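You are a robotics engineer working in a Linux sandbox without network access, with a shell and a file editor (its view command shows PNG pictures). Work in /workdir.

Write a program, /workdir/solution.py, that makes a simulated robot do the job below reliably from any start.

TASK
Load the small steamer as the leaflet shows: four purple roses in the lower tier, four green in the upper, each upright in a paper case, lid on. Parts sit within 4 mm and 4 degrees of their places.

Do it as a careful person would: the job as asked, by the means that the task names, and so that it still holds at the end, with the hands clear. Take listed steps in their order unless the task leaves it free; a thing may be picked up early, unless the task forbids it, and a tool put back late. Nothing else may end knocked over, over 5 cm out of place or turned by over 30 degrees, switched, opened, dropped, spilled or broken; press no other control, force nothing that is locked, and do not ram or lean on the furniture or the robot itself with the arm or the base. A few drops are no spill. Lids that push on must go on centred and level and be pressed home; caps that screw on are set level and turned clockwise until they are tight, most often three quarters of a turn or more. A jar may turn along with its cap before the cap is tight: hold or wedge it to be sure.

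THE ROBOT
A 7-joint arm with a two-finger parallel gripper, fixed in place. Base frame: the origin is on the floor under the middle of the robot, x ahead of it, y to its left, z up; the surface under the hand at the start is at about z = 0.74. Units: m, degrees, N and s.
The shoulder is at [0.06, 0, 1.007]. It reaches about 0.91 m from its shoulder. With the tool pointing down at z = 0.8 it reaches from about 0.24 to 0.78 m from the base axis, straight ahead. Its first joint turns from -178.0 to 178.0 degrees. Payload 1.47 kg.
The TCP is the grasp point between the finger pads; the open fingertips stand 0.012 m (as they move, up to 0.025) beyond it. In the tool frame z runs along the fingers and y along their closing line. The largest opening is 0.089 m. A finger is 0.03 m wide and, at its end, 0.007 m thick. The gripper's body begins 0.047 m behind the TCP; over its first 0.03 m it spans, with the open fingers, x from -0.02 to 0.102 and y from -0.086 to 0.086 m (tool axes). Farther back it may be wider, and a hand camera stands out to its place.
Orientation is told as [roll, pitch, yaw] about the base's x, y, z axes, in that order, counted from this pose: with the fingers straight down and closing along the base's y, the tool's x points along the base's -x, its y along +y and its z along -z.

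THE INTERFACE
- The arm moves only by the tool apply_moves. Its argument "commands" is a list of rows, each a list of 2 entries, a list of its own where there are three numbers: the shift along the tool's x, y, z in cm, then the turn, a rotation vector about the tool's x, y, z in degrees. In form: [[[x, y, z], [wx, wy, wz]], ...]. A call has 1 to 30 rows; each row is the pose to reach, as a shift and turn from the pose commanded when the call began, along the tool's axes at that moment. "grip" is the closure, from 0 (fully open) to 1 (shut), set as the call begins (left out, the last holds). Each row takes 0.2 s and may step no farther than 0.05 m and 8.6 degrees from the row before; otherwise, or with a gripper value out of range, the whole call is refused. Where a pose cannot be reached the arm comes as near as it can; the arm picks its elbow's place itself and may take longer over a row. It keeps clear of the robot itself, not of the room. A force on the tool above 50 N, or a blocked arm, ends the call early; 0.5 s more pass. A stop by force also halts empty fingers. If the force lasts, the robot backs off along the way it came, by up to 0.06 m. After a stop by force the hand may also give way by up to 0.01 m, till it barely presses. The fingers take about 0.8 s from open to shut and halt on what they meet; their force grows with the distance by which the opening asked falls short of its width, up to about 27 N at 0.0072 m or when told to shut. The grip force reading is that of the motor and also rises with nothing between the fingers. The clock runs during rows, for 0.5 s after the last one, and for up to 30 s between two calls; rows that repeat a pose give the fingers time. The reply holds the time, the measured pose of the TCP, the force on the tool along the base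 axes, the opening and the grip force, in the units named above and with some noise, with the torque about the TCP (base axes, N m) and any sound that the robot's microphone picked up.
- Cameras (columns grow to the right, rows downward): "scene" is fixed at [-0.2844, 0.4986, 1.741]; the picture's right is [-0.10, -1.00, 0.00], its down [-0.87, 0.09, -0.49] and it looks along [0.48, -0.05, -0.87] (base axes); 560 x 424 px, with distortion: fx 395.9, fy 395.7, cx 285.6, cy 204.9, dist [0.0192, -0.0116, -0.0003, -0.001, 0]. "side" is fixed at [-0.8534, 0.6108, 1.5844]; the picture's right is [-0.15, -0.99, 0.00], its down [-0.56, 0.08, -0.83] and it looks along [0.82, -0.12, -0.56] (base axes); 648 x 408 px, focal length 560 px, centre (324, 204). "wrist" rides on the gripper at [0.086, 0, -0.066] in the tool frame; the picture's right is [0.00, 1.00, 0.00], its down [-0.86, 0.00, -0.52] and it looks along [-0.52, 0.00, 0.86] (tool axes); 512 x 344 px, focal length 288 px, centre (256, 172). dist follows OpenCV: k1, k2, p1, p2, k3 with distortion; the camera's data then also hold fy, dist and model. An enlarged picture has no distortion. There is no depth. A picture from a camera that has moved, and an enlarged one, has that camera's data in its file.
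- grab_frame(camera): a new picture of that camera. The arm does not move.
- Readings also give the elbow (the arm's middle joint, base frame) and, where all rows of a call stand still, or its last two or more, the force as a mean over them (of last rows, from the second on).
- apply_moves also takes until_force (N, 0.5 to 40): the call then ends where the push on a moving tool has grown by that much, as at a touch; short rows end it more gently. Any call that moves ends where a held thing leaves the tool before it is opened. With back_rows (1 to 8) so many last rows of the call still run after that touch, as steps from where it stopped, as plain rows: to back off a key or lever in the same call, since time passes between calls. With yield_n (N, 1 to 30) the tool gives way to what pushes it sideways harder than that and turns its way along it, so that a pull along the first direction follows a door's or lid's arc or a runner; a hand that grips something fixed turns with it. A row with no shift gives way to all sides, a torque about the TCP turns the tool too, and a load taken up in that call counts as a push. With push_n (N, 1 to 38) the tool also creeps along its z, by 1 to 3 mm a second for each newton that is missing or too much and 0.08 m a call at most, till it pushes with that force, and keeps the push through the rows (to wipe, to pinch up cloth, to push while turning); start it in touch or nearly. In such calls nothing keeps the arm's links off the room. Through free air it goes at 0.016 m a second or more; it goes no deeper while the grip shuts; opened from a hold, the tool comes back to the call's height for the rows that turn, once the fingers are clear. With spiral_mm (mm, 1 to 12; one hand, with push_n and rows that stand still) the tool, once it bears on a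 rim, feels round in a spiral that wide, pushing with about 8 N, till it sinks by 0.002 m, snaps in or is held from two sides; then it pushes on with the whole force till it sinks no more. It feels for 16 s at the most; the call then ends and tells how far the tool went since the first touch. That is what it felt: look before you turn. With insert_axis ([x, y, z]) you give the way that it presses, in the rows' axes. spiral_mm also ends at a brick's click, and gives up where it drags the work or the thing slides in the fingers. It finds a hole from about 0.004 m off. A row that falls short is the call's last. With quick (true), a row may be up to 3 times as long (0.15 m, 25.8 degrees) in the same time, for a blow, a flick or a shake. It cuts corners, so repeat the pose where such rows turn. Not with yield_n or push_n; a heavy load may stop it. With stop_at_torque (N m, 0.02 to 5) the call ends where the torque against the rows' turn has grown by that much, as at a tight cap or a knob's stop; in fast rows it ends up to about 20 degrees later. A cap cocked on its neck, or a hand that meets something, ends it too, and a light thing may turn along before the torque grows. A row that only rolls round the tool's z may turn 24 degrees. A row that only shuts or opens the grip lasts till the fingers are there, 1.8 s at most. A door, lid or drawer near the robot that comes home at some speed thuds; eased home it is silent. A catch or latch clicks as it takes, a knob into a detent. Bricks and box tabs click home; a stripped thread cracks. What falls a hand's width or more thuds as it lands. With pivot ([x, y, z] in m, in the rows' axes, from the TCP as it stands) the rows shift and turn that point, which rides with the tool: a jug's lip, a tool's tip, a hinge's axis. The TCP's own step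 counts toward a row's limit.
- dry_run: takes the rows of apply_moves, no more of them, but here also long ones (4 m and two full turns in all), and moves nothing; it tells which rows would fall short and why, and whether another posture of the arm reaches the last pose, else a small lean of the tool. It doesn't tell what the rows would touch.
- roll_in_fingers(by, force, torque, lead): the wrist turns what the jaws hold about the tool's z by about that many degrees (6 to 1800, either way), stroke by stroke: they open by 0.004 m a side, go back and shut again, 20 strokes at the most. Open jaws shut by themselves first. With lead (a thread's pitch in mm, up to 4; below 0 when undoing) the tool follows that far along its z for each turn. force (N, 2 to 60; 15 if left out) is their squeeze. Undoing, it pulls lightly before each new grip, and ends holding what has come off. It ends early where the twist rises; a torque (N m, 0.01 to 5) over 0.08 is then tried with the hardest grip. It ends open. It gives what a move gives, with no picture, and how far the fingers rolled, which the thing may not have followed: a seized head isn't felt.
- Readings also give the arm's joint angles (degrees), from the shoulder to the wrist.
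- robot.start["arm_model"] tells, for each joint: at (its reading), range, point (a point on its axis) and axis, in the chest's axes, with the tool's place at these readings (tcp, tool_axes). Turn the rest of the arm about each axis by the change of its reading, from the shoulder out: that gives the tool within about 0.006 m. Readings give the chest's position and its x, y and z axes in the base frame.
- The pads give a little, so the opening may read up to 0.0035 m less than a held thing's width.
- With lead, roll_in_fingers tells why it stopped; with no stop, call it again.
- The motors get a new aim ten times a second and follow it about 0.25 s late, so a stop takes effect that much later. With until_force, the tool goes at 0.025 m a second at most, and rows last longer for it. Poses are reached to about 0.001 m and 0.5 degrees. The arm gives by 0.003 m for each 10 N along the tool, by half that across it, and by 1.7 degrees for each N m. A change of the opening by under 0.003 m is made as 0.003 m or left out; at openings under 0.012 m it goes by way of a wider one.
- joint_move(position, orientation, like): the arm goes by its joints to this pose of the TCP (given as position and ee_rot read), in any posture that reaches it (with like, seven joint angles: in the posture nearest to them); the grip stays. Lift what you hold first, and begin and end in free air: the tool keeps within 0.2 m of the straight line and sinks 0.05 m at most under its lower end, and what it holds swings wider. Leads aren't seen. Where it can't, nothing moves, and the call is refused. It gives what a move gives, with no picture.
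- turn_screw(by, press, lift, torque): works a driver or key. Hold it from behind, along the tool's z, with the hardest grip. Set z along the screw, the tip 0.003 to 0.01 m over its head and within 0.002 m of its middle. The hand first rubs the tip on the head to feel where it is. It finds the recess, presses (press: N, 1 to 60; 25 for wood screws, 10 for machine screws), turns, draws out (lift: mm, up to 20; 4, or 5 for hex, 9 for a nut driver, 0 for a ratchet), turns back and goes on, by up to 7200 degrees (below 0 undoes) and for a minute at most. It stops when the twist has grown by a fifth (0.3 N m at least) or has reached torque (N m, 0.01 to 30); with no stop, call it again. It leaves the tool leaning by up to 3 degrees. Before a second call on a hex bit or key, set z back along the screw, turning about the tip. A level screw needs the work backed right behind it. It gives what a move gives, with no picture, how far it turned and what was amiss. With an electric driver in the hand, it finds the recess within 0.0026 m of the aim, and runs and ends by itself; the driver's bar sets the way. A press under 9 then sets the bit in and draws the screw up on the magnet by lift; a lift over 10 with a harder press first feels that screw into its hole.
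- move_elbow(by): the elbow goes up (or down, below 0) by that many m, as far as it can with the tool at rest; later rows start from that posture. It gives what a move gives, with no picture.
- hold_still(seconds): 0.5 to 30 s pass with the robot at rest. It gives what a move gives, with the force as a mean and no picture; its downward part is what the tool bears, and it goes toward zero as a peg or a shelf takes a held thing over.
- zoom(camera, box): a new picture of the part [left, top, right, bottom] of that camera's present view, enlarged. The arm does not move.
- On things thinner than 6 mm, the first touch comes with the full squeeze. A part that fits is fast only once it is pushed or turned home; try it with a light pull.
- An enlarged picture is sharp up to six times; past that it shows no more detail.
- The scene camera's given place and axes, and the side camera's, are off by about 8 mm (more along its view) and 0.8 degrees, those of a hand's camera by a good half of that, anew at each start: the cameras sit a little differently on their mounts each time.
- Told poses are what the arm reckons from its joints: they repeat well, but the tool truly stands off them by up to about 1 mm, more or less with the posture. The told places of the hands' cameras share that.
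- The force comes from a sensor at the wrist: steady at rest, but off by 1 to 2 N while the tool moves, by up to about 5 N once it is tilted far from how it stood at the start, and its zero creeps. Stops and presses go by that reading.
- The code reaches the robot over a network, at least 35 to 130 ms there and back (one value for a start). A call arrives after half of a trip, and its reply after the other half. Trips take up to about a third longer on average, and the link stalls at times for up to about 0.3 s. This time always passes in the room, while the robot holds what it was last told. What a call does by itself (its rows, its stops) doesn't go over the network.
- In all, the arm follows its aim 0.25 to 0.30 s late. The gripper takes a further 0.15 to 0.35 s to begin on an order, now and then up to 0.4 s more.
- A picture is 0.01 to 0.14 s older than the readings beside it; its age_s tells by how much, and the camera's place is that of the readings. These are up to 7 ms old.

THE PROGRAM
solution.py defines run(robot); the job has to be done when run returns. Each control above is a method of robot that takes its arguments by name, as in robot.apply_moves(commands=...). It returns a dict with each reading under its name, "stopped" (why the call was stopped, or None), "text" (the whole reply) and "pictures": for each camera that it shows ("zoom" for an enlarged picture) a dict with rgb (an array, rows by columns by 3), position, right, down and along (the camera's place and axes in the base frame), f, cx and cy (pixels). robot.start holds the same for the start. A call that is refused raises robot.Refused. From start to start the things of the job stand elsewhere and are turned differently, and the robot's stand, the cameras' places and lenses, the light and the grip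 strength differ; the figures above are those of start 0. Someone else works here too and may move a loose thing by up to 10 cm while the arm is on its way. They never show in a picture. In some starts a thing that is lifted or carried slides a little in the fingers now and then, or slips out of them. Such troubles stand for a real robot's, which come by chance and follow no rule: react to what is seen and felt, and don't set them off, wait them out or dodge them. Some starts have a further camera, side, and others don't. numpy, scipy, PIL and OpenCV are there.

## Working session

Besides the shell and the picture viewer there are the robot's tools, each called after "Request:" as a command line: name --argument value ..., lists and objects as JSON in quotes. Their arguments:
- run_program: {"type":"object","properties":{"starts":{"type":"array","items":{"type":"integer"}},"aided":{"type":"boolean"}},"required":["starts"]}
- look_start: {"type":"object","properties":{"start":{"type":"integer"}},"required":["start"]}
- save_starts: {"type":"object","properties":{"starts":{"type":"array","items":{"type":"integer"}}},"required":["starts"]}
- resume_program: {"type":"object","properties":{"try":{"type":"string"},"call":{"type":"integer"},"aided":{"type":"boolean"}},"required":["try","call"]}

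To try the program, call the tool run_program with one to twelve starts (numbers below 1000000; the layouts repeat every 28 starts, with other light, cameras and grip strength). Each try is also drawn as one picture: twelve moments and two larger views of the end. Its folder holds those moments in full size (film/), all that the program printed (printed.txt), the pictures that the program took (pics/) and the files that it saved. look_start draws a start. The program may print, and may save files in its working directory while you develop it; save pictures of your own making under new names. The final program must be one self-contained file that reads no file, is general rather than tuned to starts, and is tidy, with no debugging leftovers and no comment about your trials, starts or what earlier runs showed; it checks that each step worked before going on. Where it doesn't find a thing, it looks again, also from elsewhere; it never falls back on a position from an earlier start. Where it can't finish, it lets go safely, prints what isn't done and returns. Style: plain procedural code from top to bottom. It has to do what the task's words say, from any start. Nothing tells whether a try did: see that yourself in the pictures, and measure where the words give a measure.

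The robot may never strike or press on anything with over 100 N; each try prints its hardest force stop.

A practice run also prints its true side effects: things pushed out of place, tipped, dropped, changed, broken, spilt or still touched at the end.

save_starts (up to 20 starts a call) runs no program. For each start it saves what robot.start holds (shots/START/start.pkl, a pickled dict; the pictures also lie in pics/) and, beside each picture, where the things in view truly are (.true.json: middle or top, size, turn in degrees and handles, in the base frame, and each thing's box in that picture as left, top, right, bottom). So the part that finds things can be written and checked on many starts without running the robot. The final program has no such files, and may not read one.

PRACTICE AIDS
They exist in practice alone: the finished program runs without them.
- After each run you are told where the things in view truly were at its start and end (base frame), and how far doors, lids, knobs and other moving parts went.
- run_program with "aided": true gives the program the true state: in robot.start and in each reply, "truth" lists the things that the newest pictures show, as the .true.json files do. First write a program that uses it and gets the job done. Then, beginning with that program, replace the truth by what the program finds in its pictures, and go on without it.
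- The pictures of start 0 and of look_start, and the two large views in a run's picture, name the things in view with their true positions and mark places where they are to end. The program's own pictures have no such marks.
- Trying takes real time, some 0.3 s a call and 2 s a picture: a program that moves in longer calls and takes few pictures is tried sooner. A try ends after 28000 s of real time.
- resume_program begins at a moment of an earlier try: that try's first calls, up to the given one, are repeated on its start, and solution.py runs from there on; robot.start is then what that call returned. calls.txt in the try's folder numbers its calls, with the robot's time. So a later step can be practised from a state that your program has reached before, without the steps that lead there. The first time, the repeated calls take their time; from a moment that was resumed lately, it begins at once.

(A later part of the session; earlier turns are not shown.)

```bash
cd /workdir && cat src/a_*.py src/b_*.py
```

```text
"""Load the small steamer: tier, cases, purple roses, tier, cases, green roses, lid.

Everything is found with the wrist camera. Poses are 4 x 4 matrices in the base frame; the pose of a
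thing has its origin under its middle and, for the steamer's parts, its x along the handles' line.
"""
from functools import lru_cache
from itertools import product
from types import SimpleNamespace

import cv2
import numpy as np
from scipy.ndimage import map_coordinates, maximum_filter
from scipy.optimize import least_squares
from scipy.spatial.transform import Rotation

TABLE = 0.74
SHOULDER = np.array([0.06, 0.0, 1.007])
UP = np.array([0.0, 0.0, 1.0])
CIRCLE = np.array([[np.cos(angle), np.sin(angle), 0] for angle in np.radians(np.arange(0, 360, 20))])
FLIP = np.diag([1.0, -1, -1, 1])
REACH = 0.640
CAMERA_PLACE, CAMERA_AXIS = np.array([0.086, 0, -0.066]), np.array([-0.516, 0, 0.857])

# Sizes of the things, m.
HEIGHT = {"pan": 0.060, "tier": 0.072, "lid": 0.071, "case": 0.017, "purple": 0.036, "green": 0.036}
WIDTH = {"case": 0.054, "purple": 0.042, "green": 0.042}
WALL_IN, WALL_OUT = 0.0825, 0.0857
NESTING = 0.0105
FLOOR, HOLE_LEVEL, CASE_FLOOR = 0.015, 0.013, 0.003
HOLES = np.array([[0.024 * i, 0.024 * j, HOLE_LEVEL] for i, j in product(range(-3, 4), repeat=2)])
SLOT = 0.0398
RIM_RADIUS, RIM_HEIGHT = 0.0267, 0.0145
ROSE_MIDDLE, ROSE_EYE = 0.015, 0.0335
ROSE_PARTS = ((0.0175, 0.0, 0.019), (0.012, 0.019, 0.029), (0.007, 0.029, 0.034))  # radius, bottom, top
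KNOB = 0.064
SAG = 0.1  # how much lower a tier reaches when it hangs askew from the fingertips

# The least score at which a case's rim or a rose's spiral counts as seen.
MATCH = 0.33

# Openings of the fingers, m: going round a thing, holding it, and letting it go.
OPEN, SNUG = 0.089, 0.062
WIDE = {"case": 0.068, "purple": 0.054, "green": 0.054}
CLOSED = {"case": 0.0495, "purple": 0.0395, "green": 0.0395, "tier": 0.0, "lid": 0.0}
LOOSE = {"case": 0.059, "purple": 0.048, "green": 0.048, "tier": 0.04, "lid": 0.05}

COLOURS = ("purple", "green")
NAMES = {"pan": "pan", "tier": "tier", "lid": "lid",
         "case": "paper case", "purple": "purple rose", "green": "green rose"}
ALL_THINGS = {"pan": 1, "tier": 2, "lid": 1, "case": 8, "purple": 4, "green": 4}

state = SimpleNamespace()


class Trouble(Exception):
    """A step did not go as planned."""


# ---------------------------------------------------------------- geometry

def pose(position, yaw=0.0):
    matrix = np.eye(4)
    cos, sin = np.cos(np.radians(yaw)), np.sin(np.radians(yaw))
    matrix[:2, :2] = [[cos, -sin], [sin, cos]]
    matrix[:3, 3] = position
    return matrix


def turn(degrees):
    """The pose that turns by a rotation vector."""
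    matrix = np.eye(4)
    matrix[:3, :3] = Rotation.from_rotvec(degrees, degrees=True).as_matrix()
    return matrix


def shifted(matrix, by):
    return pose(by) @ matrix


def between(first, second):
    """The second pose as seen from the first."""
    return np.linalg.inv(first) @ second


def carry_points(matrix, points):
    return np.asarray(points) @ matrix[:3, :3].T + matrix[:3, 3]


def yaw_of(matrix):
    return np.degrees(np.arctan2(matrix[1, 0] - matrix[0, 1], matrix[0, 0] + matrix[1, 1]))


def apart(first, second):
    """The level distance between two poses."""
    return np.linalg.norm(first[:2, 3] - second[:2, 3])


def deviation(first, second):
    """How far a corner of the steamer's parts moves, at the most, from one pose to the other."""
    corners = outline_of("tier")
    return np.linalg.norm(carry_points(first, corners) - carry_points(second, corners), axis=1).max()


def wrap(angle, period=360):
    return (angle + period / 2) % period - period / 2


def bearing(point):
    return np.degrees(np.arctan2(point[1], point[0] - SHOULDER[0]))


def radius(point):
    return np.linalg.norm(point[:2] - SHOULDER[:2])


def polar(angle, distance, z):
    angle = np.radians(angle)
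    return np.array([SHOULDER[0] + distance * np.cos(angle), distance * np.sin(angle), z])


def hand_pose(position, heading, tilt=0.0):
    """The camera's side of the hand points along heading, and the fingers lean that way by tilt."""
    return pose(position, heading) @ turn([0, -tilt, 0]) @ FLIP


def fingertip(gap):
    """How far the fingertips stand beyond the TCP."""
    return np.sqrt(0.055 ** 2 - (gap / 2 - 0.009) ** 2) - 0.030


def finger_boxes(gap):
    """The fingers as boxes (x, y and z ranges) in the tool frame."""
    tip = fingertip(gap)
    parts = [(0.015, 0.007, 0, 0.012), (0.015, 0.013, 0.012, 0.042),
             (0.016, 0.018, 0.042, 0.07), (0.007, 0.032, 0.054, 0.08)]
    return [((-half, half), (side * gap / 2, side * (gap / 2 + thick)), (tip - start, tip - end))
            for half, thick, start, end in parts for side in (1, -1)]


def outline_of(kind):
    """The corners of a thing's foot, in its own frame."""
    half = WIDTH.get(kind, 0.174) / 2
    return np.array(list(product((half, -half), (half, -half), [0])))


# ---------------------------------------------------------------- pictures

def make_view(picture, tool, gap):
    camera = pose(picture["position"])
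    camera[:3, :3] = np.transpose([picture["right"], picture["down"], picture["along"]])
    colour = np.log(np.asarray(picture["rgb"], np.float32) + 8)
    view = {"camera": camera, "f": picture["f"], "centre": np.array([picture["cx"], picture["cy"]]) - 0.5,
            "colour": colour, "grey": colour.mean(2), "tool": tool}
    free = np.ones(colour.shape[:2], np.uint8)
    for box in finger_boxes(gap):
        corners = project(view, carry_points(tool, list(product(*box))))
        cv2.fillConvexPoly(free, cv2.convexHull(corners.astype(np.int32)), 0)
    view["free"] = cv2.erode(free, np.ones((9, 9), np.uint8)).astype(np.float32)
    return view


def eye(view):
    return (view["camera"] @ state.mount)[:3, 3]


def project(view, points):
    local = carry_points(np.linalg.inv(view["camera"] @ state.mount), points)
    return view["centre"] + view["f"] * local[..., :2] / np.maximum(local[..., 2:], 1e-3)


def aim_point(view, z):
    """Where the camera's axis meets the level z."""
    camera = view["camera"] @ state.mount
    return camera[:3, 3] + camera[:3, 2] * (z - camera[2, 3]) / camera[2, 2]


def sample(image, pixels):
    return map_coordinates(image, [pixels[..., 1], pixels[..., 0]], order=1)


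def flatten(view, image, plane, half, step):
    """The image as it would look on the xy plane of a pose, with that pose's origin in the middle."""
    count = round(half / step)
    local = between(view["camera"] @ state.mount, plane @ pose([-count * step, -count * step, 0]))
    lens = np.array([[view["f"], 0, view["centre"][0]], [0, view["f"], view["centre"][1]], [0, 0, 1]])
    mapping = lens @ (local[:3, [0, 1, 3]] * [step, step, 1])
    border = cv2.BORDER_CONSTANT if image is view["free"] else cv2.BORDER_REPLICATE
    return cv2.warpPerspective(image, mapping, (2 * count + 1,) * 2,
                               flags=cv2.INTER_LINEAR | cv2.WARP_INVERSE_MAP, borderMode=border)


def peaks(score, step, spacing, least, most):
    """The best local maxima of a flattened score map, as (score, [x, y, 0]) about its middle."""
    size = round(spacing / step) | 1
    rows, columns = np.nonzero((score >= cv2.dilate(score, np.ones((size, size), np.uint8))) & (score > least))
    middle = len(score) // 2
    return [(score[rows[k], columns[k]], np.array([columns[k] - middle, rows[k] - middle, 0]) * step)
            for k in np.argsort(-score[rows, columns])[:most]]


def summit(score):
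    """The place (column, row) of a map's highest inner point, to a fraction of a pixel, about its middle."""
    row, column = np.array(np.unravel_index(score[1:-1, 1:-1].argmax(), np.array(score.shape) - 2)) + 1
    place = []
    for index, (before, at, after) in ((column, score[row, column - 1:column + 2]),
                                       (row, score[row - 1:row + 2, column])):
        bend = max(2 * at - before - after, 1e-9)
        place.append(index + np.clip((after - before) / 2 / bend, -1, 1) - len(score) // 2)
    return np.array(place), score[row, column]


def strongest(found, spacing):
    """Of detections that lie closer together than spacing, keep the best."""
    kept = []
    for thing in sorted(found, key=lambda thing: -thing["score"]):
        if all(apart(thing["pose"], other["pose"]) > spacing for other in kept):
            kept.append(thing)
    return kept


# ---------------------------------------------------------------- cases and roses

def offsets(half, step):
    """The points of a square patch about its middle, as complex numbers."""
    grid = np.arange(-round(half / step), round(half / step) + 1) * step
    return grid + 1j * grid[:, None]


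def correlate(image, kernel):
    parts = (np.real, np.imag) if np.iscomplexobj(kernel) else (np.real,)
    return sum(cv2.matchTemplate(np.float32(part(image)), np.float32(part(kernel)), cv2.TM_CCORR) for part in parts)


def slope_of(grey):
    """The brightness gradient, as complex numbers."""
    return (cv2.Sobel(grey, -1, 1, 0) + 1j * cv2.Sobel(grey, -1, 0, 1)) / 8


def circle_map(view, plane, half, step, inner, outer):
    """How well the edges round each point of the plane run in circles, between two radii."""
    spot = offsets(outer, step)
    half += spot.real.max()
    slope = slope_of(cv2.GaussianBlur(flatten(view, view["grey"], plane, half, step), (0, 0), 0.8))
    doubled = slope ** 2 / (abs(slope) ** 2 + 0.02 ** 2) * flatten(view, view["free"], plane, half, step)
    ring = (abs(spot) > inner) & (abs(spot) < outer)
    return correlate(doubled, ring * np.exp(2j * np.angle(spot)) / ring.sum())


def rim_map(view, plane, half, step):
    """How much of a thin, bright ring as large as a case's rim runs round each point of the plane."""
    spot = offsets(0.031, step)
    half += spot.real.max()
    pixel = max(0.00085, np.linalg.norm(eye(view) - plane[:3, 3]) / view["f"])
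    grey = cv2.GaussianBlur(flatten(view, view["grey"], plane, half, step), (0, 0), 0.8)
    free = flatten(view, view["free"], plane, half, step)
    brush = cv2.getStructuringElement(cv2.MORPH_ELLIPSE, (round(4 * pixel / step) | 1,) * 2)
    lines = np.clip(cv2.morphologyEx(grey, cv2.MORPH_TOPHAT, brush) / 0.075, 0, 1) * free
    slope = slope_of(grey)
    slope *= free / np.hypot(abs(slope), 1.3e-5 / pixel)
    inner, ring, outer = (np.exp(-((abs(spot) - RIM_RADIUS - side * pixel) / 0.0008) ** 2) for side in (-1.3, 0, 1.3))
    score = correlate(lines, ring) + correlate(slope, (inner - outer) / 2 * np.exp(1j * np.angle(spot)))
    return score / 2 / np.maximum(correlate(free, ring), 0.6 * ring.sum())


def colour_map(view, kind, plane, half, step):
    """How much of a rose-sized patch round each point of the plane has the colour of that kind of rose."""
    if kind not in view:
        red, green, blue = np.moveaxis(cv2.GaussianBlur(view["colour"], (0, 0), 0.7) - state.white, 2, 0)
        if kind == "purple":
            strength = np.minimum(blue - green - 0.15, 2 * (red - green)) / 0.2
        else:
            strength = np.minimum(green - blue - 0.35, 4 * (green - red)) / 0.4
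        view[kind] = np.clip(strength, 0, 1) * view["free"]
    spot = offsets(0.024, step)
    half += spot.real.max()
    patch = np.maximum(0.024 ** 2 - abs(spot) ** 2, 0)
    image = flatten(view, view[kind], plane, half, step) * flatten(view, view["free"], plane, half, step)
    return correlate(image, patch / patch.sum())


def match_round(view, kind, guess, search):
    """The exact pose of an upright case (by its rim) or rose (by the eye of its spiral) near a guess."""
    step = 0.0005
    if kind == "case":
        scores = rim_map(view, guess @ pose(UP * RIM_HEIGHT), search, step)
    else:
        scores = circle_map(view, guess @ pose(UP * ROSE_EYE), search, step, 0.002, 0.009)
        scores *= colour_map(view, kind, guess @ pose(UP * ROSE_MIDDLE), search, step) > 0.5
    offset, score = summit(scores)
    return {"kind": kind, "pose": guess @ pose([*(offset * step), 0]), "score": score}


def find_upturned(view, floor, half):
    """Cases that lie upside down round a pose, by their bottoms: plain discs, brighter than the wall round them."""
    step, plane = 0.001, floor @ pose(UP * HEIGHT["case"])
    spot = offsets(0.026, step)
    half += spot.real.max()
    slope = slope_of(flatten(view, view["grey"], plane, half, step))
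    slope *= flatten(view, view["free"], plane, half, step) / np.hypot(abs(slope), 0.04)
    ring, disc = abs(abs(spot) - 0.024) < step, abs(spot) < 0.02
    scores = -correlate(slope, ring * np.exp(1j * np.angle(spot)) / ring.sum()) - correlate(abs(slope), disc / disc.sum())
    return [{"kind": "case", "pose": floor @ pose(place), "score": score, "slope": 180}
            for score, place in peaks(scores, step, 0.04, 0.55, 4)]


def match_any_way(view, kind, guess):
    """A case or rose near a guessed pose. One that has fallen over has a slope, and a rose its x toward the bud."""
    upright = match_round(view, kind, guess, 0.008)
    if upright["score"] > MATCH:
        return upright
    if kind == "case":
        return (find_upturned(view, guess, 0.012) + [upright])[0]
    step, plane, place = 0.001, guess @ pose(UP * 0.02), guess[:3, 3]
    patch = flatten(view, view[kind], plane, 0.04, step)
    fits = []
    for slope, yaw in [(180, bearing(place) + 180), *product((90, 112), range(0, 360, 10))]:
        lying = pose(place + UP * 0.019, yaw) @ turn([0, slope, 0]) @ pose(-UP * 0.018)
        drawing = np.zeros_like(view["free"])
        for size, *ends in ROSE_PARTS:
            corners = project(view, carry_points(lying, np.vstack([CIRCLE * size + UP * end for end in ends])))
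            cv2.fillConvexPoly(drawing, cv2.convexHull(np.int32(corners * 16)), 1, shift=4)
        template = flatten(view, drawing, plane, 0.028, step)
        offset, score = summit(cv2.matchTemplate(patch, template, cv2.TM_CCOEFF_NORMED))
        middle = carry_points(guess, [*(offset * step), 0])
        fits.append({"kind": kind, "pose": pose(middle, yaw), "score": score, "slope": slope})
    return max(fits, key=lambda fit: fit["score"])


def match_case(view, guess, search):
    """Match a drawing of an empty case, as the camera would see it, near a guessed pose."""
    plane = guess @ pose(UP * RIM_HEIGHT)
    x, y, height = between(plane, pose(eye(view)))[:3, 3]
    step = max(0.0005, 0.7 * np.linalg.norm([x, y, height]) / view["f"])
    spot = offsets(0.04, step)
    scales = height / (height + np.linspace(0.0135, 0, 5))
    discs = [size * scale - abs(spot - (x + 1j * y) * (1 - scale))
             for scale, size in zip(scales, np.linspace(0.022, 0.026, 5))]
    outline = np.max(discs, 0)
    drawing = 1.2 * ((discs[0] > 0) & (discs[-1] > 0)) - (outline > 0)
    drawing[abs(discs[-1]) < 0.0008] = 0.6
    mask = (outline > -0.005) & (flatten(view, view["free"], plane, 0.04, step) > 0.99)
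    if mask.sum() < 0.6 * (outline > -0.005).sum():
        return {"kind": "case", "pose": guess, "score": 0.0}
    scores = cv2.matchTemplate(flatten(view, view["grey"], plane, 0.04 + search, step),
                               cv2.GaussianBlur(drawing.astype(np.float32), (0, 0), 1.0),
                               cv2.TM_CCOEFF_NORMED, mask=mask.astype(np.float32))
    offset, score = summit(np.nan_to_num(scores, posinf=0, neginf=0))
    return {"kind": "case", "pose": guess @ pose([*(offset * step), 0]), "score": score}


def find_round(view, kind):
    """All cases, or roses of one colour, on the table."""
    step, half, guesses = 0.002, 0.4, []
    level = RIM_HEIGHT if kind == "case" else ROSE_MIDDLE
    plane = pose(aim_point(view, TABLE + level))
    if kind == "case":
        for roundness, spot in peaks(circle_map(view, plane, half, step, 0.0195, 0.0285), step, 0.05, 0.3, 14):
            rough = match_case(view, match_case(view, plane @ pose(spot - UP * level), 0.015)["pose"], 0.005)
            if rough["score"] * roundness > 0.28:
                guesses.append(rough["pose"])
    else:
        for _, spot in peaks(colour_map(view, kind, plane, half, step), step, 0.05, 0.65, 14):
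            guesses.append(plane @ pose(spot - UP * level))
    found = [match_any_way(view, kind, guess) if kind in COLOURS and np.linalg.norm(eye(view) - guess[:3, 3]) < 0.45
             else match_round(view, kind, guess, 0.008) for guess in guesses]
    found = [thing for thing in found if thing["score"] > (0.85 if "slope" in thing else MATCH)]
    if kind == "case":
        found += find_upturned(view, plane @ pose(-UP * level), 0.3)
    return strongest(found, 0.03)


def find_inside(view, tier):
    """The cases and roses in a tier."""
    step, half, found = 0.0005, 0.064, []
    floor = tier @ pose(UP * FLOOR)
    for _, spot in peaks(rim_map(view, floor @ pose(UP * RIM_HEIGHT), half, step), step, 0.05, 0.35, 5):
        found.append(match_round(view, "case", floor @ pose(spot), 0.003))
    found = strongest(found + find_upturned(view, floor, half), 0.02)
    floor = floor @ pose(UP * CASE_FLOOR)
    for kind in COLOURS:
        for _, spot in peaks(colour_map(view, kind, floor @ pose(UP * ROSE_MIDDLE), half, step), step, 0.05, 0.6, 5):
            found.append(match_any_way(view, kind, floor @ pose(spot)))
    return found
```

```bash
cd /workdir && cat src/c_*.py src/d_*.py
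```

```text
# ---------------------------------------------------------------- pan, tiers and lid

def square_edges(half, z, length):
    """The four sides of a square, each in two halves, as pairs of end points."""
    return [carry_points(pose([0, 0, z], yaw), [[half, 0, 0], [half, way * length, 0]])
            for yaw in (0, 90, 180, 270) for way in (1, -1)]


@lru_cache
def edges_of(kind):
    if kind == "lid":
        ribs = [carry_points(pose([0, 0, 0], yaw), [[0.022, 0.022, 0.043], [0.068, 0.068, 0.020]])
                for yaw in (0, 90, 180, 270)]
        return np.array(square_edges(0.087, 0.0135, 0.08) + square_edges(0.0725, 0.0175, 0.068) + ribs)
    top = HEIGHT[kind] - 0.001
    bar = [[[0.114, 0, 0], [0.114, way * 0.025, 0]] for way in (1, -1)]
    bar += [[[0.104, y, 0], [0.112, y, 0]] for y in (-0.028, 0.028)]
    handles = [carry_points(pose([0, 0, top - 0.015], yaw), edge) for yaw in (0, 180) for edge in bar]
    return np.array(square_edges(WALL_IN, top, 0.075) + square_edges(WALL_OUT, top, 0.075)
                    + square_edges(WALL_IN, top - 0.057, 0.07) + handles)


def edge_strength(view, poses, edges, blur):
    """For each pose and edge, the mean step in brightness across that edge in the picture."""
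    if blur not in view:
        view[blur] = cv2.GaussianBlur(view["grey"], (0, 0), blur)
    ends = project(view, np.array([carry_points(matrix, edges) for matrix in poses]))
    along = ends[:, :, 1:] - ends[:, :, :1]
    points = ends[:, :, :1] + along * np.linspace(0, 1, 16)[:, None]
    across = along[..., ::-1] * [1, -1] / np.linalg.norm(along, axis=-1, keepdims=True) * max(0.6, blur)
    steps = sample(view[blur], points + across) - sample(view[blur], points - across)
    return abs((np.clip(steps, -0.4, 0.4) * (sample(view["free"], points) > 0.99)).mean(-1))


def edge_scores(views, kind, poses, blur=0.5):
    return np.mean([np.sqrt(edge_strength(view, poses, edges_of(kind), blur)).mean(1) for view in views], 0)


def fit_edges(views, kind, guess, search, depth=0.0):
    """Shift and turn a pose until the thing's edges lie on those in the pictures."""
    sight = between(guess, pose(eye(views[0])))[:3, 3]
    ways = [(np.array([1, 0, 0]), 0, search), (np.array([0, 1, 0]), 0, search), (np.zeros(3), 600, search)]
    if depth:
        ways.append((sight / sight[2], 0, depth))
    for share, blur in ((1, 1.2), (0.7, 0.8), (0.5, 0.5), (0.15, 0.5)):
        for shift, yaw, span in ways:
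            poses = [guess @ pose(shift * by, yaw * by) for by in np.linspace(-span, span, 41) * share]
            scores = edge_scores(views, kind, poses, blur)
            guess = poses[scores.argmax()]
    return {"kind": kind, "pose": guess, "score": scores.max()}


def prominence(views, kind, matrix):
    """By how much a thing's edges fit better at a pose than anywhere one hole's spacing off it."""
    scores = edge_scores(views, kind, [matrix @ pose([x, y, 0]) for x, y in product((0, -0.024, 0.024), repeat=2)])
    return scores[0] - scores[1:].max()


def square_spots(view, z, half):
    """Poses at which four straight edges form a square on the level z."""
    step, found = 0.002, []
    reach = round(half / step)
    for yaw in range(0, 90, 4):
        plane = pose(aim_point(view, z), yaw)
        grey = cv2.GaussianBlur(flatten(view, view["grey"], plane, 0.4, step), (0, 0), 0.7)
        free = flatten(view, view["free"], plane, 0.4, step)
        score = 0
        for across, box, axis in (((1, 0), (1, 2 * reach - 5), 1), ((0, 1), (2 * reach - 5, 1), 0)):
            slope = np.clip(cv2.Sobel(grey, -1, *across) / 8, -0.06, 0.06) / 0.06 * free
            line = np.sqrt(maximum_filter(abs(cv2.blur(slope, box)), 3, axes=axis))
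            score = score + np.roll(line, reach, axis) + np.roll(line, -reach, axis)
        found += [{"pose": plane @ pose(spot), "score": value} for value, spot in peaks(score / 4, step, 0.05, 0.55, 5)]
    return [spot["pose"] for spot in strongest(found, 0.02)[:6]]


def find_holes(view, tier, search):
    """The holes of a tier's floor that show near their places: their indices and pixels."""
    step, size = 0.0005, round(search / 0.0005)
    plane = tier @ pose(UP * HOLE_LEVEL)
    grey = cv2.GaussianBlur(flatten(view, view["grey"], plane, 0.09, step), (0, 0), 6)
    xx, yy, xy = (cv2.Sobel(grey, -1, *order) * 9 for order in ((2, 0), (0, 2), (1, 1)))
    blobs = np.sqrt(np.maximum(xx * yy - xy ** 2, 0))
    free = cv2.erode(flatten(view, view["free"], plane, 0.09, step), np.ones((13, 13), np.uint8))
    indices, spots = [], []
    for index, hole in enumerate(HOLES):
        column, row = np.round(hole[:2] / step).astype(int) + len(grey) // 2
        offset, strength = summit(blobs[row - size:row + size + 1, column - size:column + size + 1])
        in_sight = free[row + round(offset[1]), column + round(offset[0])] > 0.99
        if in_sight and strength > 0.04 and abs(offset).max() < size - 1:
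            indices.append(index)
            spots.append(hole + [*(offset * step), 0])
    return np.array(indices, int), project(view, carry_points(tier, np.reshape(spots, (-1, 3))))


def nudged(matrix, change):
    return matrix @ pose(change[:3]) @ turn(np.degrees(change[3:]))


def fit_holes(view, guess, level=True):
    """A tier's pose from its holes, with the number of holes that agree as its score."""
    free = np.array([1, 1, 0, 0, 0, 1]) if level else np.ones(6)
    for search in (0.011, 0.006, 0.003):
        indices, pixels = find_holes(view, guess, search)
        if len(indices) < 6:
            return {"kind": "tier", "pose": guess, "score": 0}
        scale = view["f"] / np.linalg.norm(eye(view) - guess[:3, 3]) * 0.0003

        def misses(change):
            return (project(view, carry_points(nudged(guess, change * free), HOLES[indices])) - pixels).ravel() / scale

        result = least_squares(misses, np.zeros(6), loss="cauchy", f_scale=search / 0.003, x_scale=0.001)
        guess = nudged(guess, result.x * free)
    return {"kind": "tier", "pose": guess, "score": int((np.hypot(*result.fun.reshape(-1, 2).T) < 2.5).sum())}


def fit_vessel(view, kind, spot):
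    """The pan or a tier under a square, turned so that its handles fit."""
    fits = [fit_edges([view], kind, spot @ pose(-UP * 0.065, yaw), 0.014) for yaw in (0, 90)]
    return max(fits, key=lambda fit: fit["score"])


def find_vessels(view, z=TABLE):
    """The pan and the empty tiers on the level z: a tier has holes in its floor, the pan none."""
    found = []
    for spot in square_spots(view, z + 0.065, 0.084):
        pan, tier = fit_vessel(view, "pan", spot), fit_vessel(view, "tier", spot)
        holes = fit_holes(view, tier["pose"], level=False)["score"]
        in_sight = sample(view["free"], project(view, carry_points(pan["pose"], HOLES))).mean()
        if holes >= 20 and tier["score"] > 0.27:
            found.append(tier)
        elif holes < 12 and in_sight > 0.8 and pan["score"] > 0.3:
            found.append(pan)
    return strongest(found, 0.15)


def find_lid(view, z=TABLE):
    """Lids on the level z: a dark knob with a square rim round it."""
    step, found = 0.002, []
    plane = pose(aim_point(view, z + KNOB))
    grey = flatten(view, view["grey"], plane, 0.4, step)
    dark = np.clip(state.white.mean() - cv2.dilate(grey, np.ones((5, 5), np.uint8)), 0, 1.2)
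    score = (cv2.GaussianBlur(dark, (0, 0), 3) - cv2.GaussianBlur(dark, (0, 0), 9))
    score *= cv2.erode(flatten(view, view["free"], plane, 0.4, step), np.ones((11, 11), np.uint8))
    for _, spot in peaks(score, step, 0.05, 0.15, 8):
        poses = [plane @ pose(spot + [x, y, -KNOB], yaw)
                 for x, y, yaw in product((-0.004, 0, 0.004), (-0.004, 0, 0.004), range(0, 90, 3))]
        found.append(fit_edges([view], "lid", poses[edge_scores([view], "lid", poses, 1.2).argmax()], 0.006))
    return strongest([lid for lid in found if lid["score"] > 0.26], 0.15)


def fit_mount(sightings, tier):
    """Fit the camera's true place on the hand to sightings of one tier's holes.

    Gives the tier's pose and the typical miss in pixels.
    """
    def unpack(values):
        state.mount = nudged(np.eye(4), values[:6])
        return tier @ pose([values[6], values[7], 0], np.degrees(values[8]))

    def misses(values):
        holes = carry_points(unpack(values), HOLES)
        return np.concatenate([(project(view, holes[indices]) - pixels).ravel() / 2
                               for view, indices, pixels in sightings] + [values[:3] / 0.008, values[3:6] / 0.01])

    result = least_squares(misses, np.zeros(9), loss="soft_l1", x_scale=0.001)
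    return unpack(result.x), 2 * np.median(abs(result.fun))


# ---------------------------------------------------------------- reach and room

def to_polar(tool):
    """A hand pose as bearing, radius, height, heading (counted from outward) and lean."""
    place, heading = tool[:3, 3], yaw_of(tool @ FLIP)
    lean = Rotation.from_matrix((pose(place, -heading) @ tool @ FLIP)[:3, :3]).as_rotvec(degrees=True)
    return np.array([bearing(place), radius(place), place[2], wrap(heading - bearing(place)), *lean])


def from_polar(values):
    return pose(polar(*values[:3]), values[0] + values[3]) @ turn(values[4:]) @ FLIP


def wrist(tool):
    """The wrist's distance from the shoulder, by how many degrees it is bent, and its place."""
    along = tool[:3, 2]
    flange = tool[:3, 3] - 0.2468 * along - SHOULDER
    out = flange - (flange @ along) * along
    out /= np.linalg.norm(out)
    centre = flange - 0.076 * out
    distance = np.linalg.norm(centre)
    elbow = np.arccos(min(1, (distance ** 2 + 0.3512 ** 2 - 0.2977 ** 2) / (2 * distance * 0.3512)))
    slope = np.arccos(centre[2] / distance) + elbow + np.radians(12.75)
    forearm = np.append(centre[:2] / np.linalg.norm(centre[:2]) * np.sin(slope), np.cos(slope))
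    return distance, np.degrees(np.arctan2(forearm @ out, forearm @ along)), centre + SHOULDER


def within_reach(tool, pivot=None):
    """The pose, leaned outward about a pivot (or the TCP) as far as it takes to reach it."""
    place = tool[:3, 3] if pivot is None else pivot
    axis = np.cross(place - SHOULDER, UP) / radius(place)
    for lean in np.arange(0, 50, 0.25):
        leaned = pose(place) @ turn(axis * lean) @ pose(-place) @ tool
        if wrist(leaned)[0] <= REACH:
            break
    return leaned


@lru_cache(maxsize=64)
def hand_points(gap):
    """Points on the edges of the fingers, the gripper's body and its fittings, in the tool frame."""
    linkage = gap / 2 + 0.042
    boxes = finger_boxes(gap) + [((-0.02, 0.02), (-linkage, linkage), (-0.047, -0.09))]
    halves = [((0.02, 0.106), 0.02, (-0.047, -0.11)), ((-0.057, -0.02), 0.022, (-0.078, -0.14)),
              ((-0.04, 0.04), 0.055, (-0.077, -0.15)), ((-0.05, 0.05), 0.065, (-0.14, -0.25))]
    boxes += [(x, (0, side * y), z) for x, y, z in halves for side in (1, -1)]
    points = []
    for box in boxes:
        grid = np.array(list(product(*(np.linspace(*ends, int(abs(ends[1] - ends[0]) / 0.005) + 2) for ends in box))))
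        points.append(grid[sum(np.isin(grid[:, k], box[k]) for k in range(3)) >= 2])
    return np.concatenate(points)


def distance_to(thing, points):
    """How close the points come to a thing, taken as solid from its top down."""
    x, y, z = carry_points(np.linalg.inv(thing["pose"]), points).T
    x, y, above = abs(x), abs(y), z - HEIGHT[thing["kind"]]
    if thing["kind"] in WIDTH:
        return np.maximum(np.hypot(x, y) - WIDTH[thing["kind"]] / 2, above).min()
    ring = np.maximum(x, y)
    if thing["kind"] == "lid":
        return np.maximum(ring - 0.088, z - np.interp(ring, [0.02, 0.022, 0.0725], [0.071, 0.048, 0.02])).min()
    wall = np.maximum(np.maximum(WALL_IN - ring, ring - WALL_OUT), above)
    handles = np.max([abs(x - 0.1) - 0.015, y - 0.028, above + 0.012], 0)
    return min(wall.min(), handles.min())


def top_of(thing):
    return thing["pose"][2, 3] + HEIGHT[thing["kind"]]


def openness(point, things):
    """How well the hand can work at a point: well clear of things, the more so of tall ones, and within easy reach."""
    room = [distance_to(thing, [point]) - (top_of(thing) - point[2]) / 2 for thing in things]
    return min([0.06, *room]) - 0.1 * abs(radius(point) - 0.55)


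def strain(tool, gap, things):
    """What it costs to have the hand at that pose; inf where it is out of reach or has no room."""
    distance, bend, joint = wrist(tool)
    heading = to_polar(tool)[3]
    if distance > REACH or abs(heading) > 151 or bend < (3 if abs(heading) < 3 else 16):
        return np.inf
    points = carry_points(tool, hand_points(gap))
    room = 0.02
    for thing in things:
        low = points[points[:, 2] < top_of(thing) + room]
        if len(low) and apart(thing["pose"], tool) < 0.3:
            room = min(room, distance_to(thing, low))
        if joint[2] < top_of(thing) + 0.08:
            room = min(room, distance_to(thing, [joint]) - 0.06)
        if room < 0.0015:
            return np.inf
    return 0.01 / room + (heading / 120) ** 2 + max(0, 25 - bend) / 10 + max(0, distance - 0.628) * 100


def clear_of(level, tool, gap):
    """The hand's pose, lifted where a part of the hand would be lower than a level."""
    return shifted(tool, UP * max(0, level - carry_points(tool, hand_points(gap))[:, 2].min()))


def novelty_cost(tool):
    """A hand pose that has been tried at about that place before costs more."""
    return sum(apart(tool, other) < 0.03 and np.linalg.norm(tool - other) < 0.3 for other in state.tried)


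def round_grips(kind):
    """The ways to hold a case or a rose, as (cost, the tool's pose in the thing's frame)."""
    grips = []
    for tilt, aside in product((0, 5, 10, 15, 20, 26, 32, 38, 44, 50), (-0.009, -0.005, 0, 0.004, 0.008)):
        height = max(0.005 if kind == "case" else 0.009, 0.0045 + (aside + 0.015) * np.sin(np.radians(tilt)))
        off_middle = aside + (0.0145 - height) * np.sin(np.radians(tilt))
        if height < 0.0105 and abs(off_middle) < 0.0088:
            tool = hand_pose(UP * height, 0, tilt) @ pose([-aside, 0, -fingertip(WIDTH[kind])])
            grips.append(((tilt / 30) ** 2 + 0.5 * (tilt < 10) + (off_middle / 0.007) ** 2, tool))
    return grips


def best_heading(spot, grip, gap, things):
    """The cheapest hand pose that holds a round thing on the spot by that grip, as (cost, pose).

    A pose that has been tried there before costs more.
    """
    place = spot[:3, 3]
    tried = [tool for tool in state.tried if np.linalg.norm(tool[:3, 3] - (spot @ pose(UP * 0.025))[:3, 3]) < 0.03]
    tools = [pose(place, bearing(place) + heading) @ grip for heading in range(-150, 151, 6)]
    costs = [strain(tool, gap, things) + sum(np.linalg.norm(tool - other) < 0.3 for other in tried) for tool in tools]
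    return min(costs), tools[np.argmin(costs)]
```

```bash
cd /workdir && cat src/e_*.py
```

```text
# ---------------------------------------------------------------- moving

def note(reply):
    state.tool = pose(reply["position"])
    state.tool[:3, :3] = Rotation.from_euler("xyz", reply["ee_rot"], degrees=True).as_matrix() * [-1, 1, -1]
    state.gap, state.squeeze, state.joints = reply["finger_gap"], reply["grip_force"], reply["joint angles"]
    state.force = np.linalg.norm(reply["ft_force"])
    return reply["stopped"]


def step_between(first, second):
    """The shift (m) and the turn (degrees) from one pose to another, in the first one's axes."""
    step = between(first, second)
    return step[:3, 3], Rotation.from_matrix(step[:3, :3]).as_rotvec(degrees=True)


def miss(target):
    """How far the tool is from a pose, in m and in degrees."""
    return [np.linalg.norm(part) for part in step_between(state.tool, target)]


def send(poses, gap=None, **options):
    """Run rows counted from the measured pose, which takes out any steady lag of the arm."""
    if gap is not None:
        options["grip"] = float(np.clip(1 - gap / OPEN, 0, 1))
    steps = [step_between(state.tool, target) for target in poses]
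    rows = [[(100 * shift).tolist(), twist.tolist()] for shift, twist in steps]
    return note(state.robot.apply_moves(commands=rows, **options))


def set_gap(gap):
    send([state.tool], gap)


def glide(start, end, **options):
    """Go between two polar poses, easing in and out. Gives the reason if the arm stopped early."""
    def along(share):
        return within_reach(from_polar(start + (end - start) * share))

    marks = [along(share) for share in np.linspace(0, 1, 9)]
    length, angle = 8 * np.linalg.norm([step_between(*pair) for pair in zip(marks, marks[1:])], axis=2).max(0)
    gain = 0.005 if state.held else 0.012
    count = int(max(1.6 * length / 0.046, 1.6 * angle / 8, np.sqrt(5 * length / gain))) + 1
    if count > 29:
        middle = (start + end) / 2
        return glide(start, middle, **options) or glide(middle, end, **options)
    shares = (1 - np.cos(np.linspace(0, np.pi, count + 1)[1:])) / 2
    return send([along(share) for share in [*shares, 1]], **options)


def move(target, **options):
    """Go straight to a pose. With until_force, tells whether the hand touched something on the way."""
    for _ in range(4):
        stopped = glide(to_polar(state.tool), to_polar(target), **options)
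        distance, angle = miss(within_reach(target))
        if not stopped and distance < 0.006 and angle < 3:
            return False
        if stopped and "left the tool" in stopped:
            check_hold()
        elif stopped and "as was asked" in stopped:
            return True
        elif stopped or state.force > 12:
            raise Trouble("the arm was " + (stopped or "held up"))
    raise Trouble("the arm does not get to its goal")


def settle(target):
    """Go to a pose as exactly as the arm can."""
    for _ in range(3):
        distance, angle = miss(within_reach(target))
        if distance > 0.0009 or angle > 0.6:
            move(target)


def lower(target, force=4.0):
    """Go down to a pose, feeling for contact. Gives the height that was left at a touch."""
    if move(shifted(target, UP * 0.003), until_force=force) or move(target, until_force=force):
        return state.tool[2, 3] - target[2, 3]
    return 0.0


def raised(tool, level):
    """The pose, lifted so that the hand and what it holds are no lower than a level."""
    points = hand_points(round(state.gap, 2))
    if state.held:
        foot = outline_of(state.held["kind"]) - UP * state.held["sag"]
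        points = np.vstack([points, carry_points(state.held["grasp"], foot)])
    lifted = tool
    for _ in range(2):
        lifted = shifted(lifted, UP * max(0, level - carry_points(within_reach(lifted), points)[:, 2].min()))
    return lifted


def safe_level():
    return max([TABLE + HEIGHT["tier"], *map(top_of, state.stack + state.things + state.doubts)]) + 0.025


def rise():
    above = raised(state.tool, safe_level())
    if miss(above)[0] > 0.004:
        move(above)


def carry_tier(target):
    """Carry a tier across feeling for contact, as it may swing down in the fingers.

    The force reading drifts as the hand turns, so a stop counts only if it keeps coming.
    """
    for _ in range(3):
        check_hold()
        if not move(target, until_force=3):
            return
    state.held["sag"] = SAG
    raise Trouble("the tier touched something on its way")


def travel(target, gap=None):
    """Go up, across and down to a pose; the fingers take the given opening on the way across."""
    rise()
    above = raised(target, safe_level())
    if state.held and state.held["kind"] == "tier":
        carry_tier(above)
    else:
        move(above, gap=gap)
    if abs(state.joints[2]) > 35:
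        note(state.robot.move_elbow(by=0.3))
    if above[2, 3] > target[2, 3] + 0.001 and move(target, until_force=5):
        raise Trouble("the hand touched something on its way down")


def take_posture():
    """Go high above the table and bring the arm into its plain posture, camera outward."""
    move(raised(state.tool, 1.06))
    angle = bearing(state.tool[:3, 3])
    note(state.robot.joint_move(position=polar(angle, 0.48, 1.08).tolist(),
                                orientation=[0, 0, float(wrap(angle + 180))],
                                like=[float(angle), 0, 0, 100, 0, 80, 0]))


# ---------------------------------------------------------------- looking

def look():
    picture = state.robot.grab_frame(camera="wrist")["pictures"]["wrist"]
    return make_view(picture, state.tool, state.gap)


def look_at(point, heading=0, distance=0.27, tilt=31):
    """Aim the camera at a point, leaning the hand as the arm's reach demands, and take a picture."""
    for lean in range(tilt, -10, -3):
        tool = hand_pose(point, bearing(point) + heading, lean) @ pose(-distance * CAMERA_AXIS - CAMERA_PLACE)
        tool = within_reach(tool, point)
        if wrist(tool)[1] > 25:
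            break
    travel(raised(tool, safe_level()), OPEN)
    return look()


def covers(big, thing):
    """Whether a thing's middle is within the outline of the pan, a tier or the lid."""
    return abs(between(big["pose"], thing["pose"])[:2, 3]).max() < 0.095


def take_stock(view, kinds):
    """Enter the things of these kinds that the picture shows on the table."""
    found = find_vessels(view) if {"pan", "tier"} & set(kinds) else []
    found += find_lid(view) if "lid" in kinds else []
    found += [thing for kind in WIDTH if kind in kinds for thing in find_round(view, kind)]
    for thing in found:
        big = thing["kind"] not in WIDTH
        rivals = [other for other in state.things if (other["kind"] not in WIDTH) == big
                  and apart(thing["pose"], other["pose"]) < (0.15 if big else 0.035)]
        hidden = any(covers(other, thing) for other in state.stack + state.things
                     if other["kind"] not in WIDTH and not any(other is rival for rival in rivals))
        if not hidden and not (big and any(rival["score"] > thing["score"] for rival in rivals)):
            forget(*rivals, *(other for other in state.things if big and covers(thing, other)))
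            state.things.append(thing)
            state.seen.append(thing["pose"])


def forget(*things):
    state.things = [other for other in state.things if not any(other is thing for thing in things)]


def known(kind):
    return [thing for thing in state.things if thing["kind"] == kind]


def search(wanted):
    """Look over the table, from each thing seen on to its neighbours, until so many of each kind are known."""
    def complete():
        return all(len(known(kind)) >= count for kind, count in wanted.items())

    for offset, (distance, tilt, spacing) in product((0, 0.5), ((0.53, 31, 20), (0.64, 40, 22), (0.47, 12, 36))):
        angles = bearing(state.tool[:3, 3]) + np.arange(-7 + offset, 8) * spacing
        stops = [hand_pose(polar(angle, distance, 1.08 - 0.06 * offset), angle, tilt)
                 for angle in angles if abs(angle) < 113]
        while not complete():
            nearby = [k for k, stop in enumerate(stops)
                      if min((apart(stop, seen) for seen in state.seen), default=0) < 0.25]
            if not nearby:
                break
            travel(stops.pop(min(nearby, key=lambda k: apart(stops[k], state.tool))), OPEN)
            view = look()
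            state.shades.append(view["colour"][view["grey"] > np.median(view["grey"])][::50])
            state.white = np.median(np.concatenate(state.shades), 0)
            take_stock(view, [kind for kind in HEIGHT if kind in WIDTH or kind in wanted])
    return complete()


def locate(kind):
    """The nearest thing of that kind on the table, searched for if none is known."""
    if not search({kind: 1}):
        raise Trouble("no " + NAMES[kind] + " is to be seen")
    return min(known(kind), key=lambda thing: radius(thing["pose"][:3, 3]))


def measure(thing):
    """Find the exact pose of the pan, a tier or the lid, and the sides with the handles, from two close views."""
    kind, middle = thing["kind"], thing["pose"][:3, 3] + UP * 0.03
    views = [look_at(middle, heading, tilt=25) for heading in (-45, 45)]
    rough = [fit_edges(views, kind, thing["pose"] @ pose([0, 0, 0], yaw), 0.012) for yaw in (0, 90)]
    seen = fit_edges(views, kind, max(rough, key=lambda fit: fit["score"])["pose"], 0.006)
    if kind == "tier":
        holes = fit_holes(views[1], seen["pose"], level=False)
        leans = holes["score"] >= 20 and holes["pose"][2, 2] < np.cos(np.radians(2))
        seen = fit_edges(views, kind, holes["pose"], 0.004) if leans else seen
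    if prominence(views, kind, seen["pose"]) < (0.1 if kind == "pan" else 0.06):
        raise lost(thing, "is not where it was")
    thing["pose"] = seen["pose"]


def on_top(height):
    """The pose that high over the foot of the steamer's top part, half way between its middle and the pan's."""
    pan, top = state.stack[0]["pose"], state.stack[-1]["pose"]
    return pose([*(pan + top)[:2, 3] / 2, top[2, 3] + height], yaw_of(top))


def next_seat():
    return on_top(HEIGHT[state.stack[-1]["kind"]] - NESTING)


def follow(seen):
    """Shift and turn what is known of the whole steamer, so that its top part lines up with this pose."""
    top = state.stack[-1]["pose"]
    change = pose([*seen[:2, 3], top[2, 3]], yaw_of(top) + wrap(yaw_of(seen) - yaw_of(top), 90)) @ np.linalg.inv(top)
    for part in state.stack:
        part["pose"] = change @ part["pose"]


def lost(thing, how):
    """Strike a thing off, to be looked for again where it was. Gives the trouble to raise."""
    forget(thing)
    state.doubts.append(thing)
    return Trouble(f"the {NAMES[thing['kind']]} {how}")


def look_again(thing):
    """Renew what is known round the place where a thing was: on the table and, for its parts, on the steamer."""
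    kind = thing["kind"]
    forget(*(other for other in state.things if other["kind"] in WIDTH and apart(other["pose"], thing["pose"]) < 0.08))
    view = look_at(np.append(thing["pose"][:2, 3], TABLE), distance=0.3 if kind in WIDTH else 0.42)
    take_stock(view, {*WIDTH, kind})
    if kind not in WIDTH and state.stack and apart(thing["pose"], next_seat()) < 0.15:
        seat = next_seat()
        view = look_at(seat[:3, 3], distance=0.35)
        found = (find_lid if kind == "lid" else find_vessels)(view, seat[2, 3])
        state.things += [part for part in found if part["kind"] == kind and apart(part["pose"], seat) < 0.06]


def calibrate():
    """Work out how the camera truly sits on the hand, from a tier seen from several sides."""
    tier, sightings, error = locate("tier")["pose"], [], np.inf
    for place in ((0, 0.33, 31), (45, 0.27, 25), (90, 0.24, 12), (0, 0.22, 15), (-45, 0.27, 25), (-90, 0.24, 12)):
        view = look_at(tier[:3, 3] + UP * FLOOR, *place)
        seen = fit_holes(view, fit_edges([view], "tier", tier, 0.015)["pose"], level=False)
        if seen["score"] >= 20:
            sightings.append((view, *find_holes(view, seen["pose"], 0.003)))
            tier, error = fit_mount(sightings, tier)
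    state.things = []
    if len(sightings) < 4 or error > 1:
        state.mount = np.eye(4)
        raise Trouble("the pictures of the tier do not agree")
```

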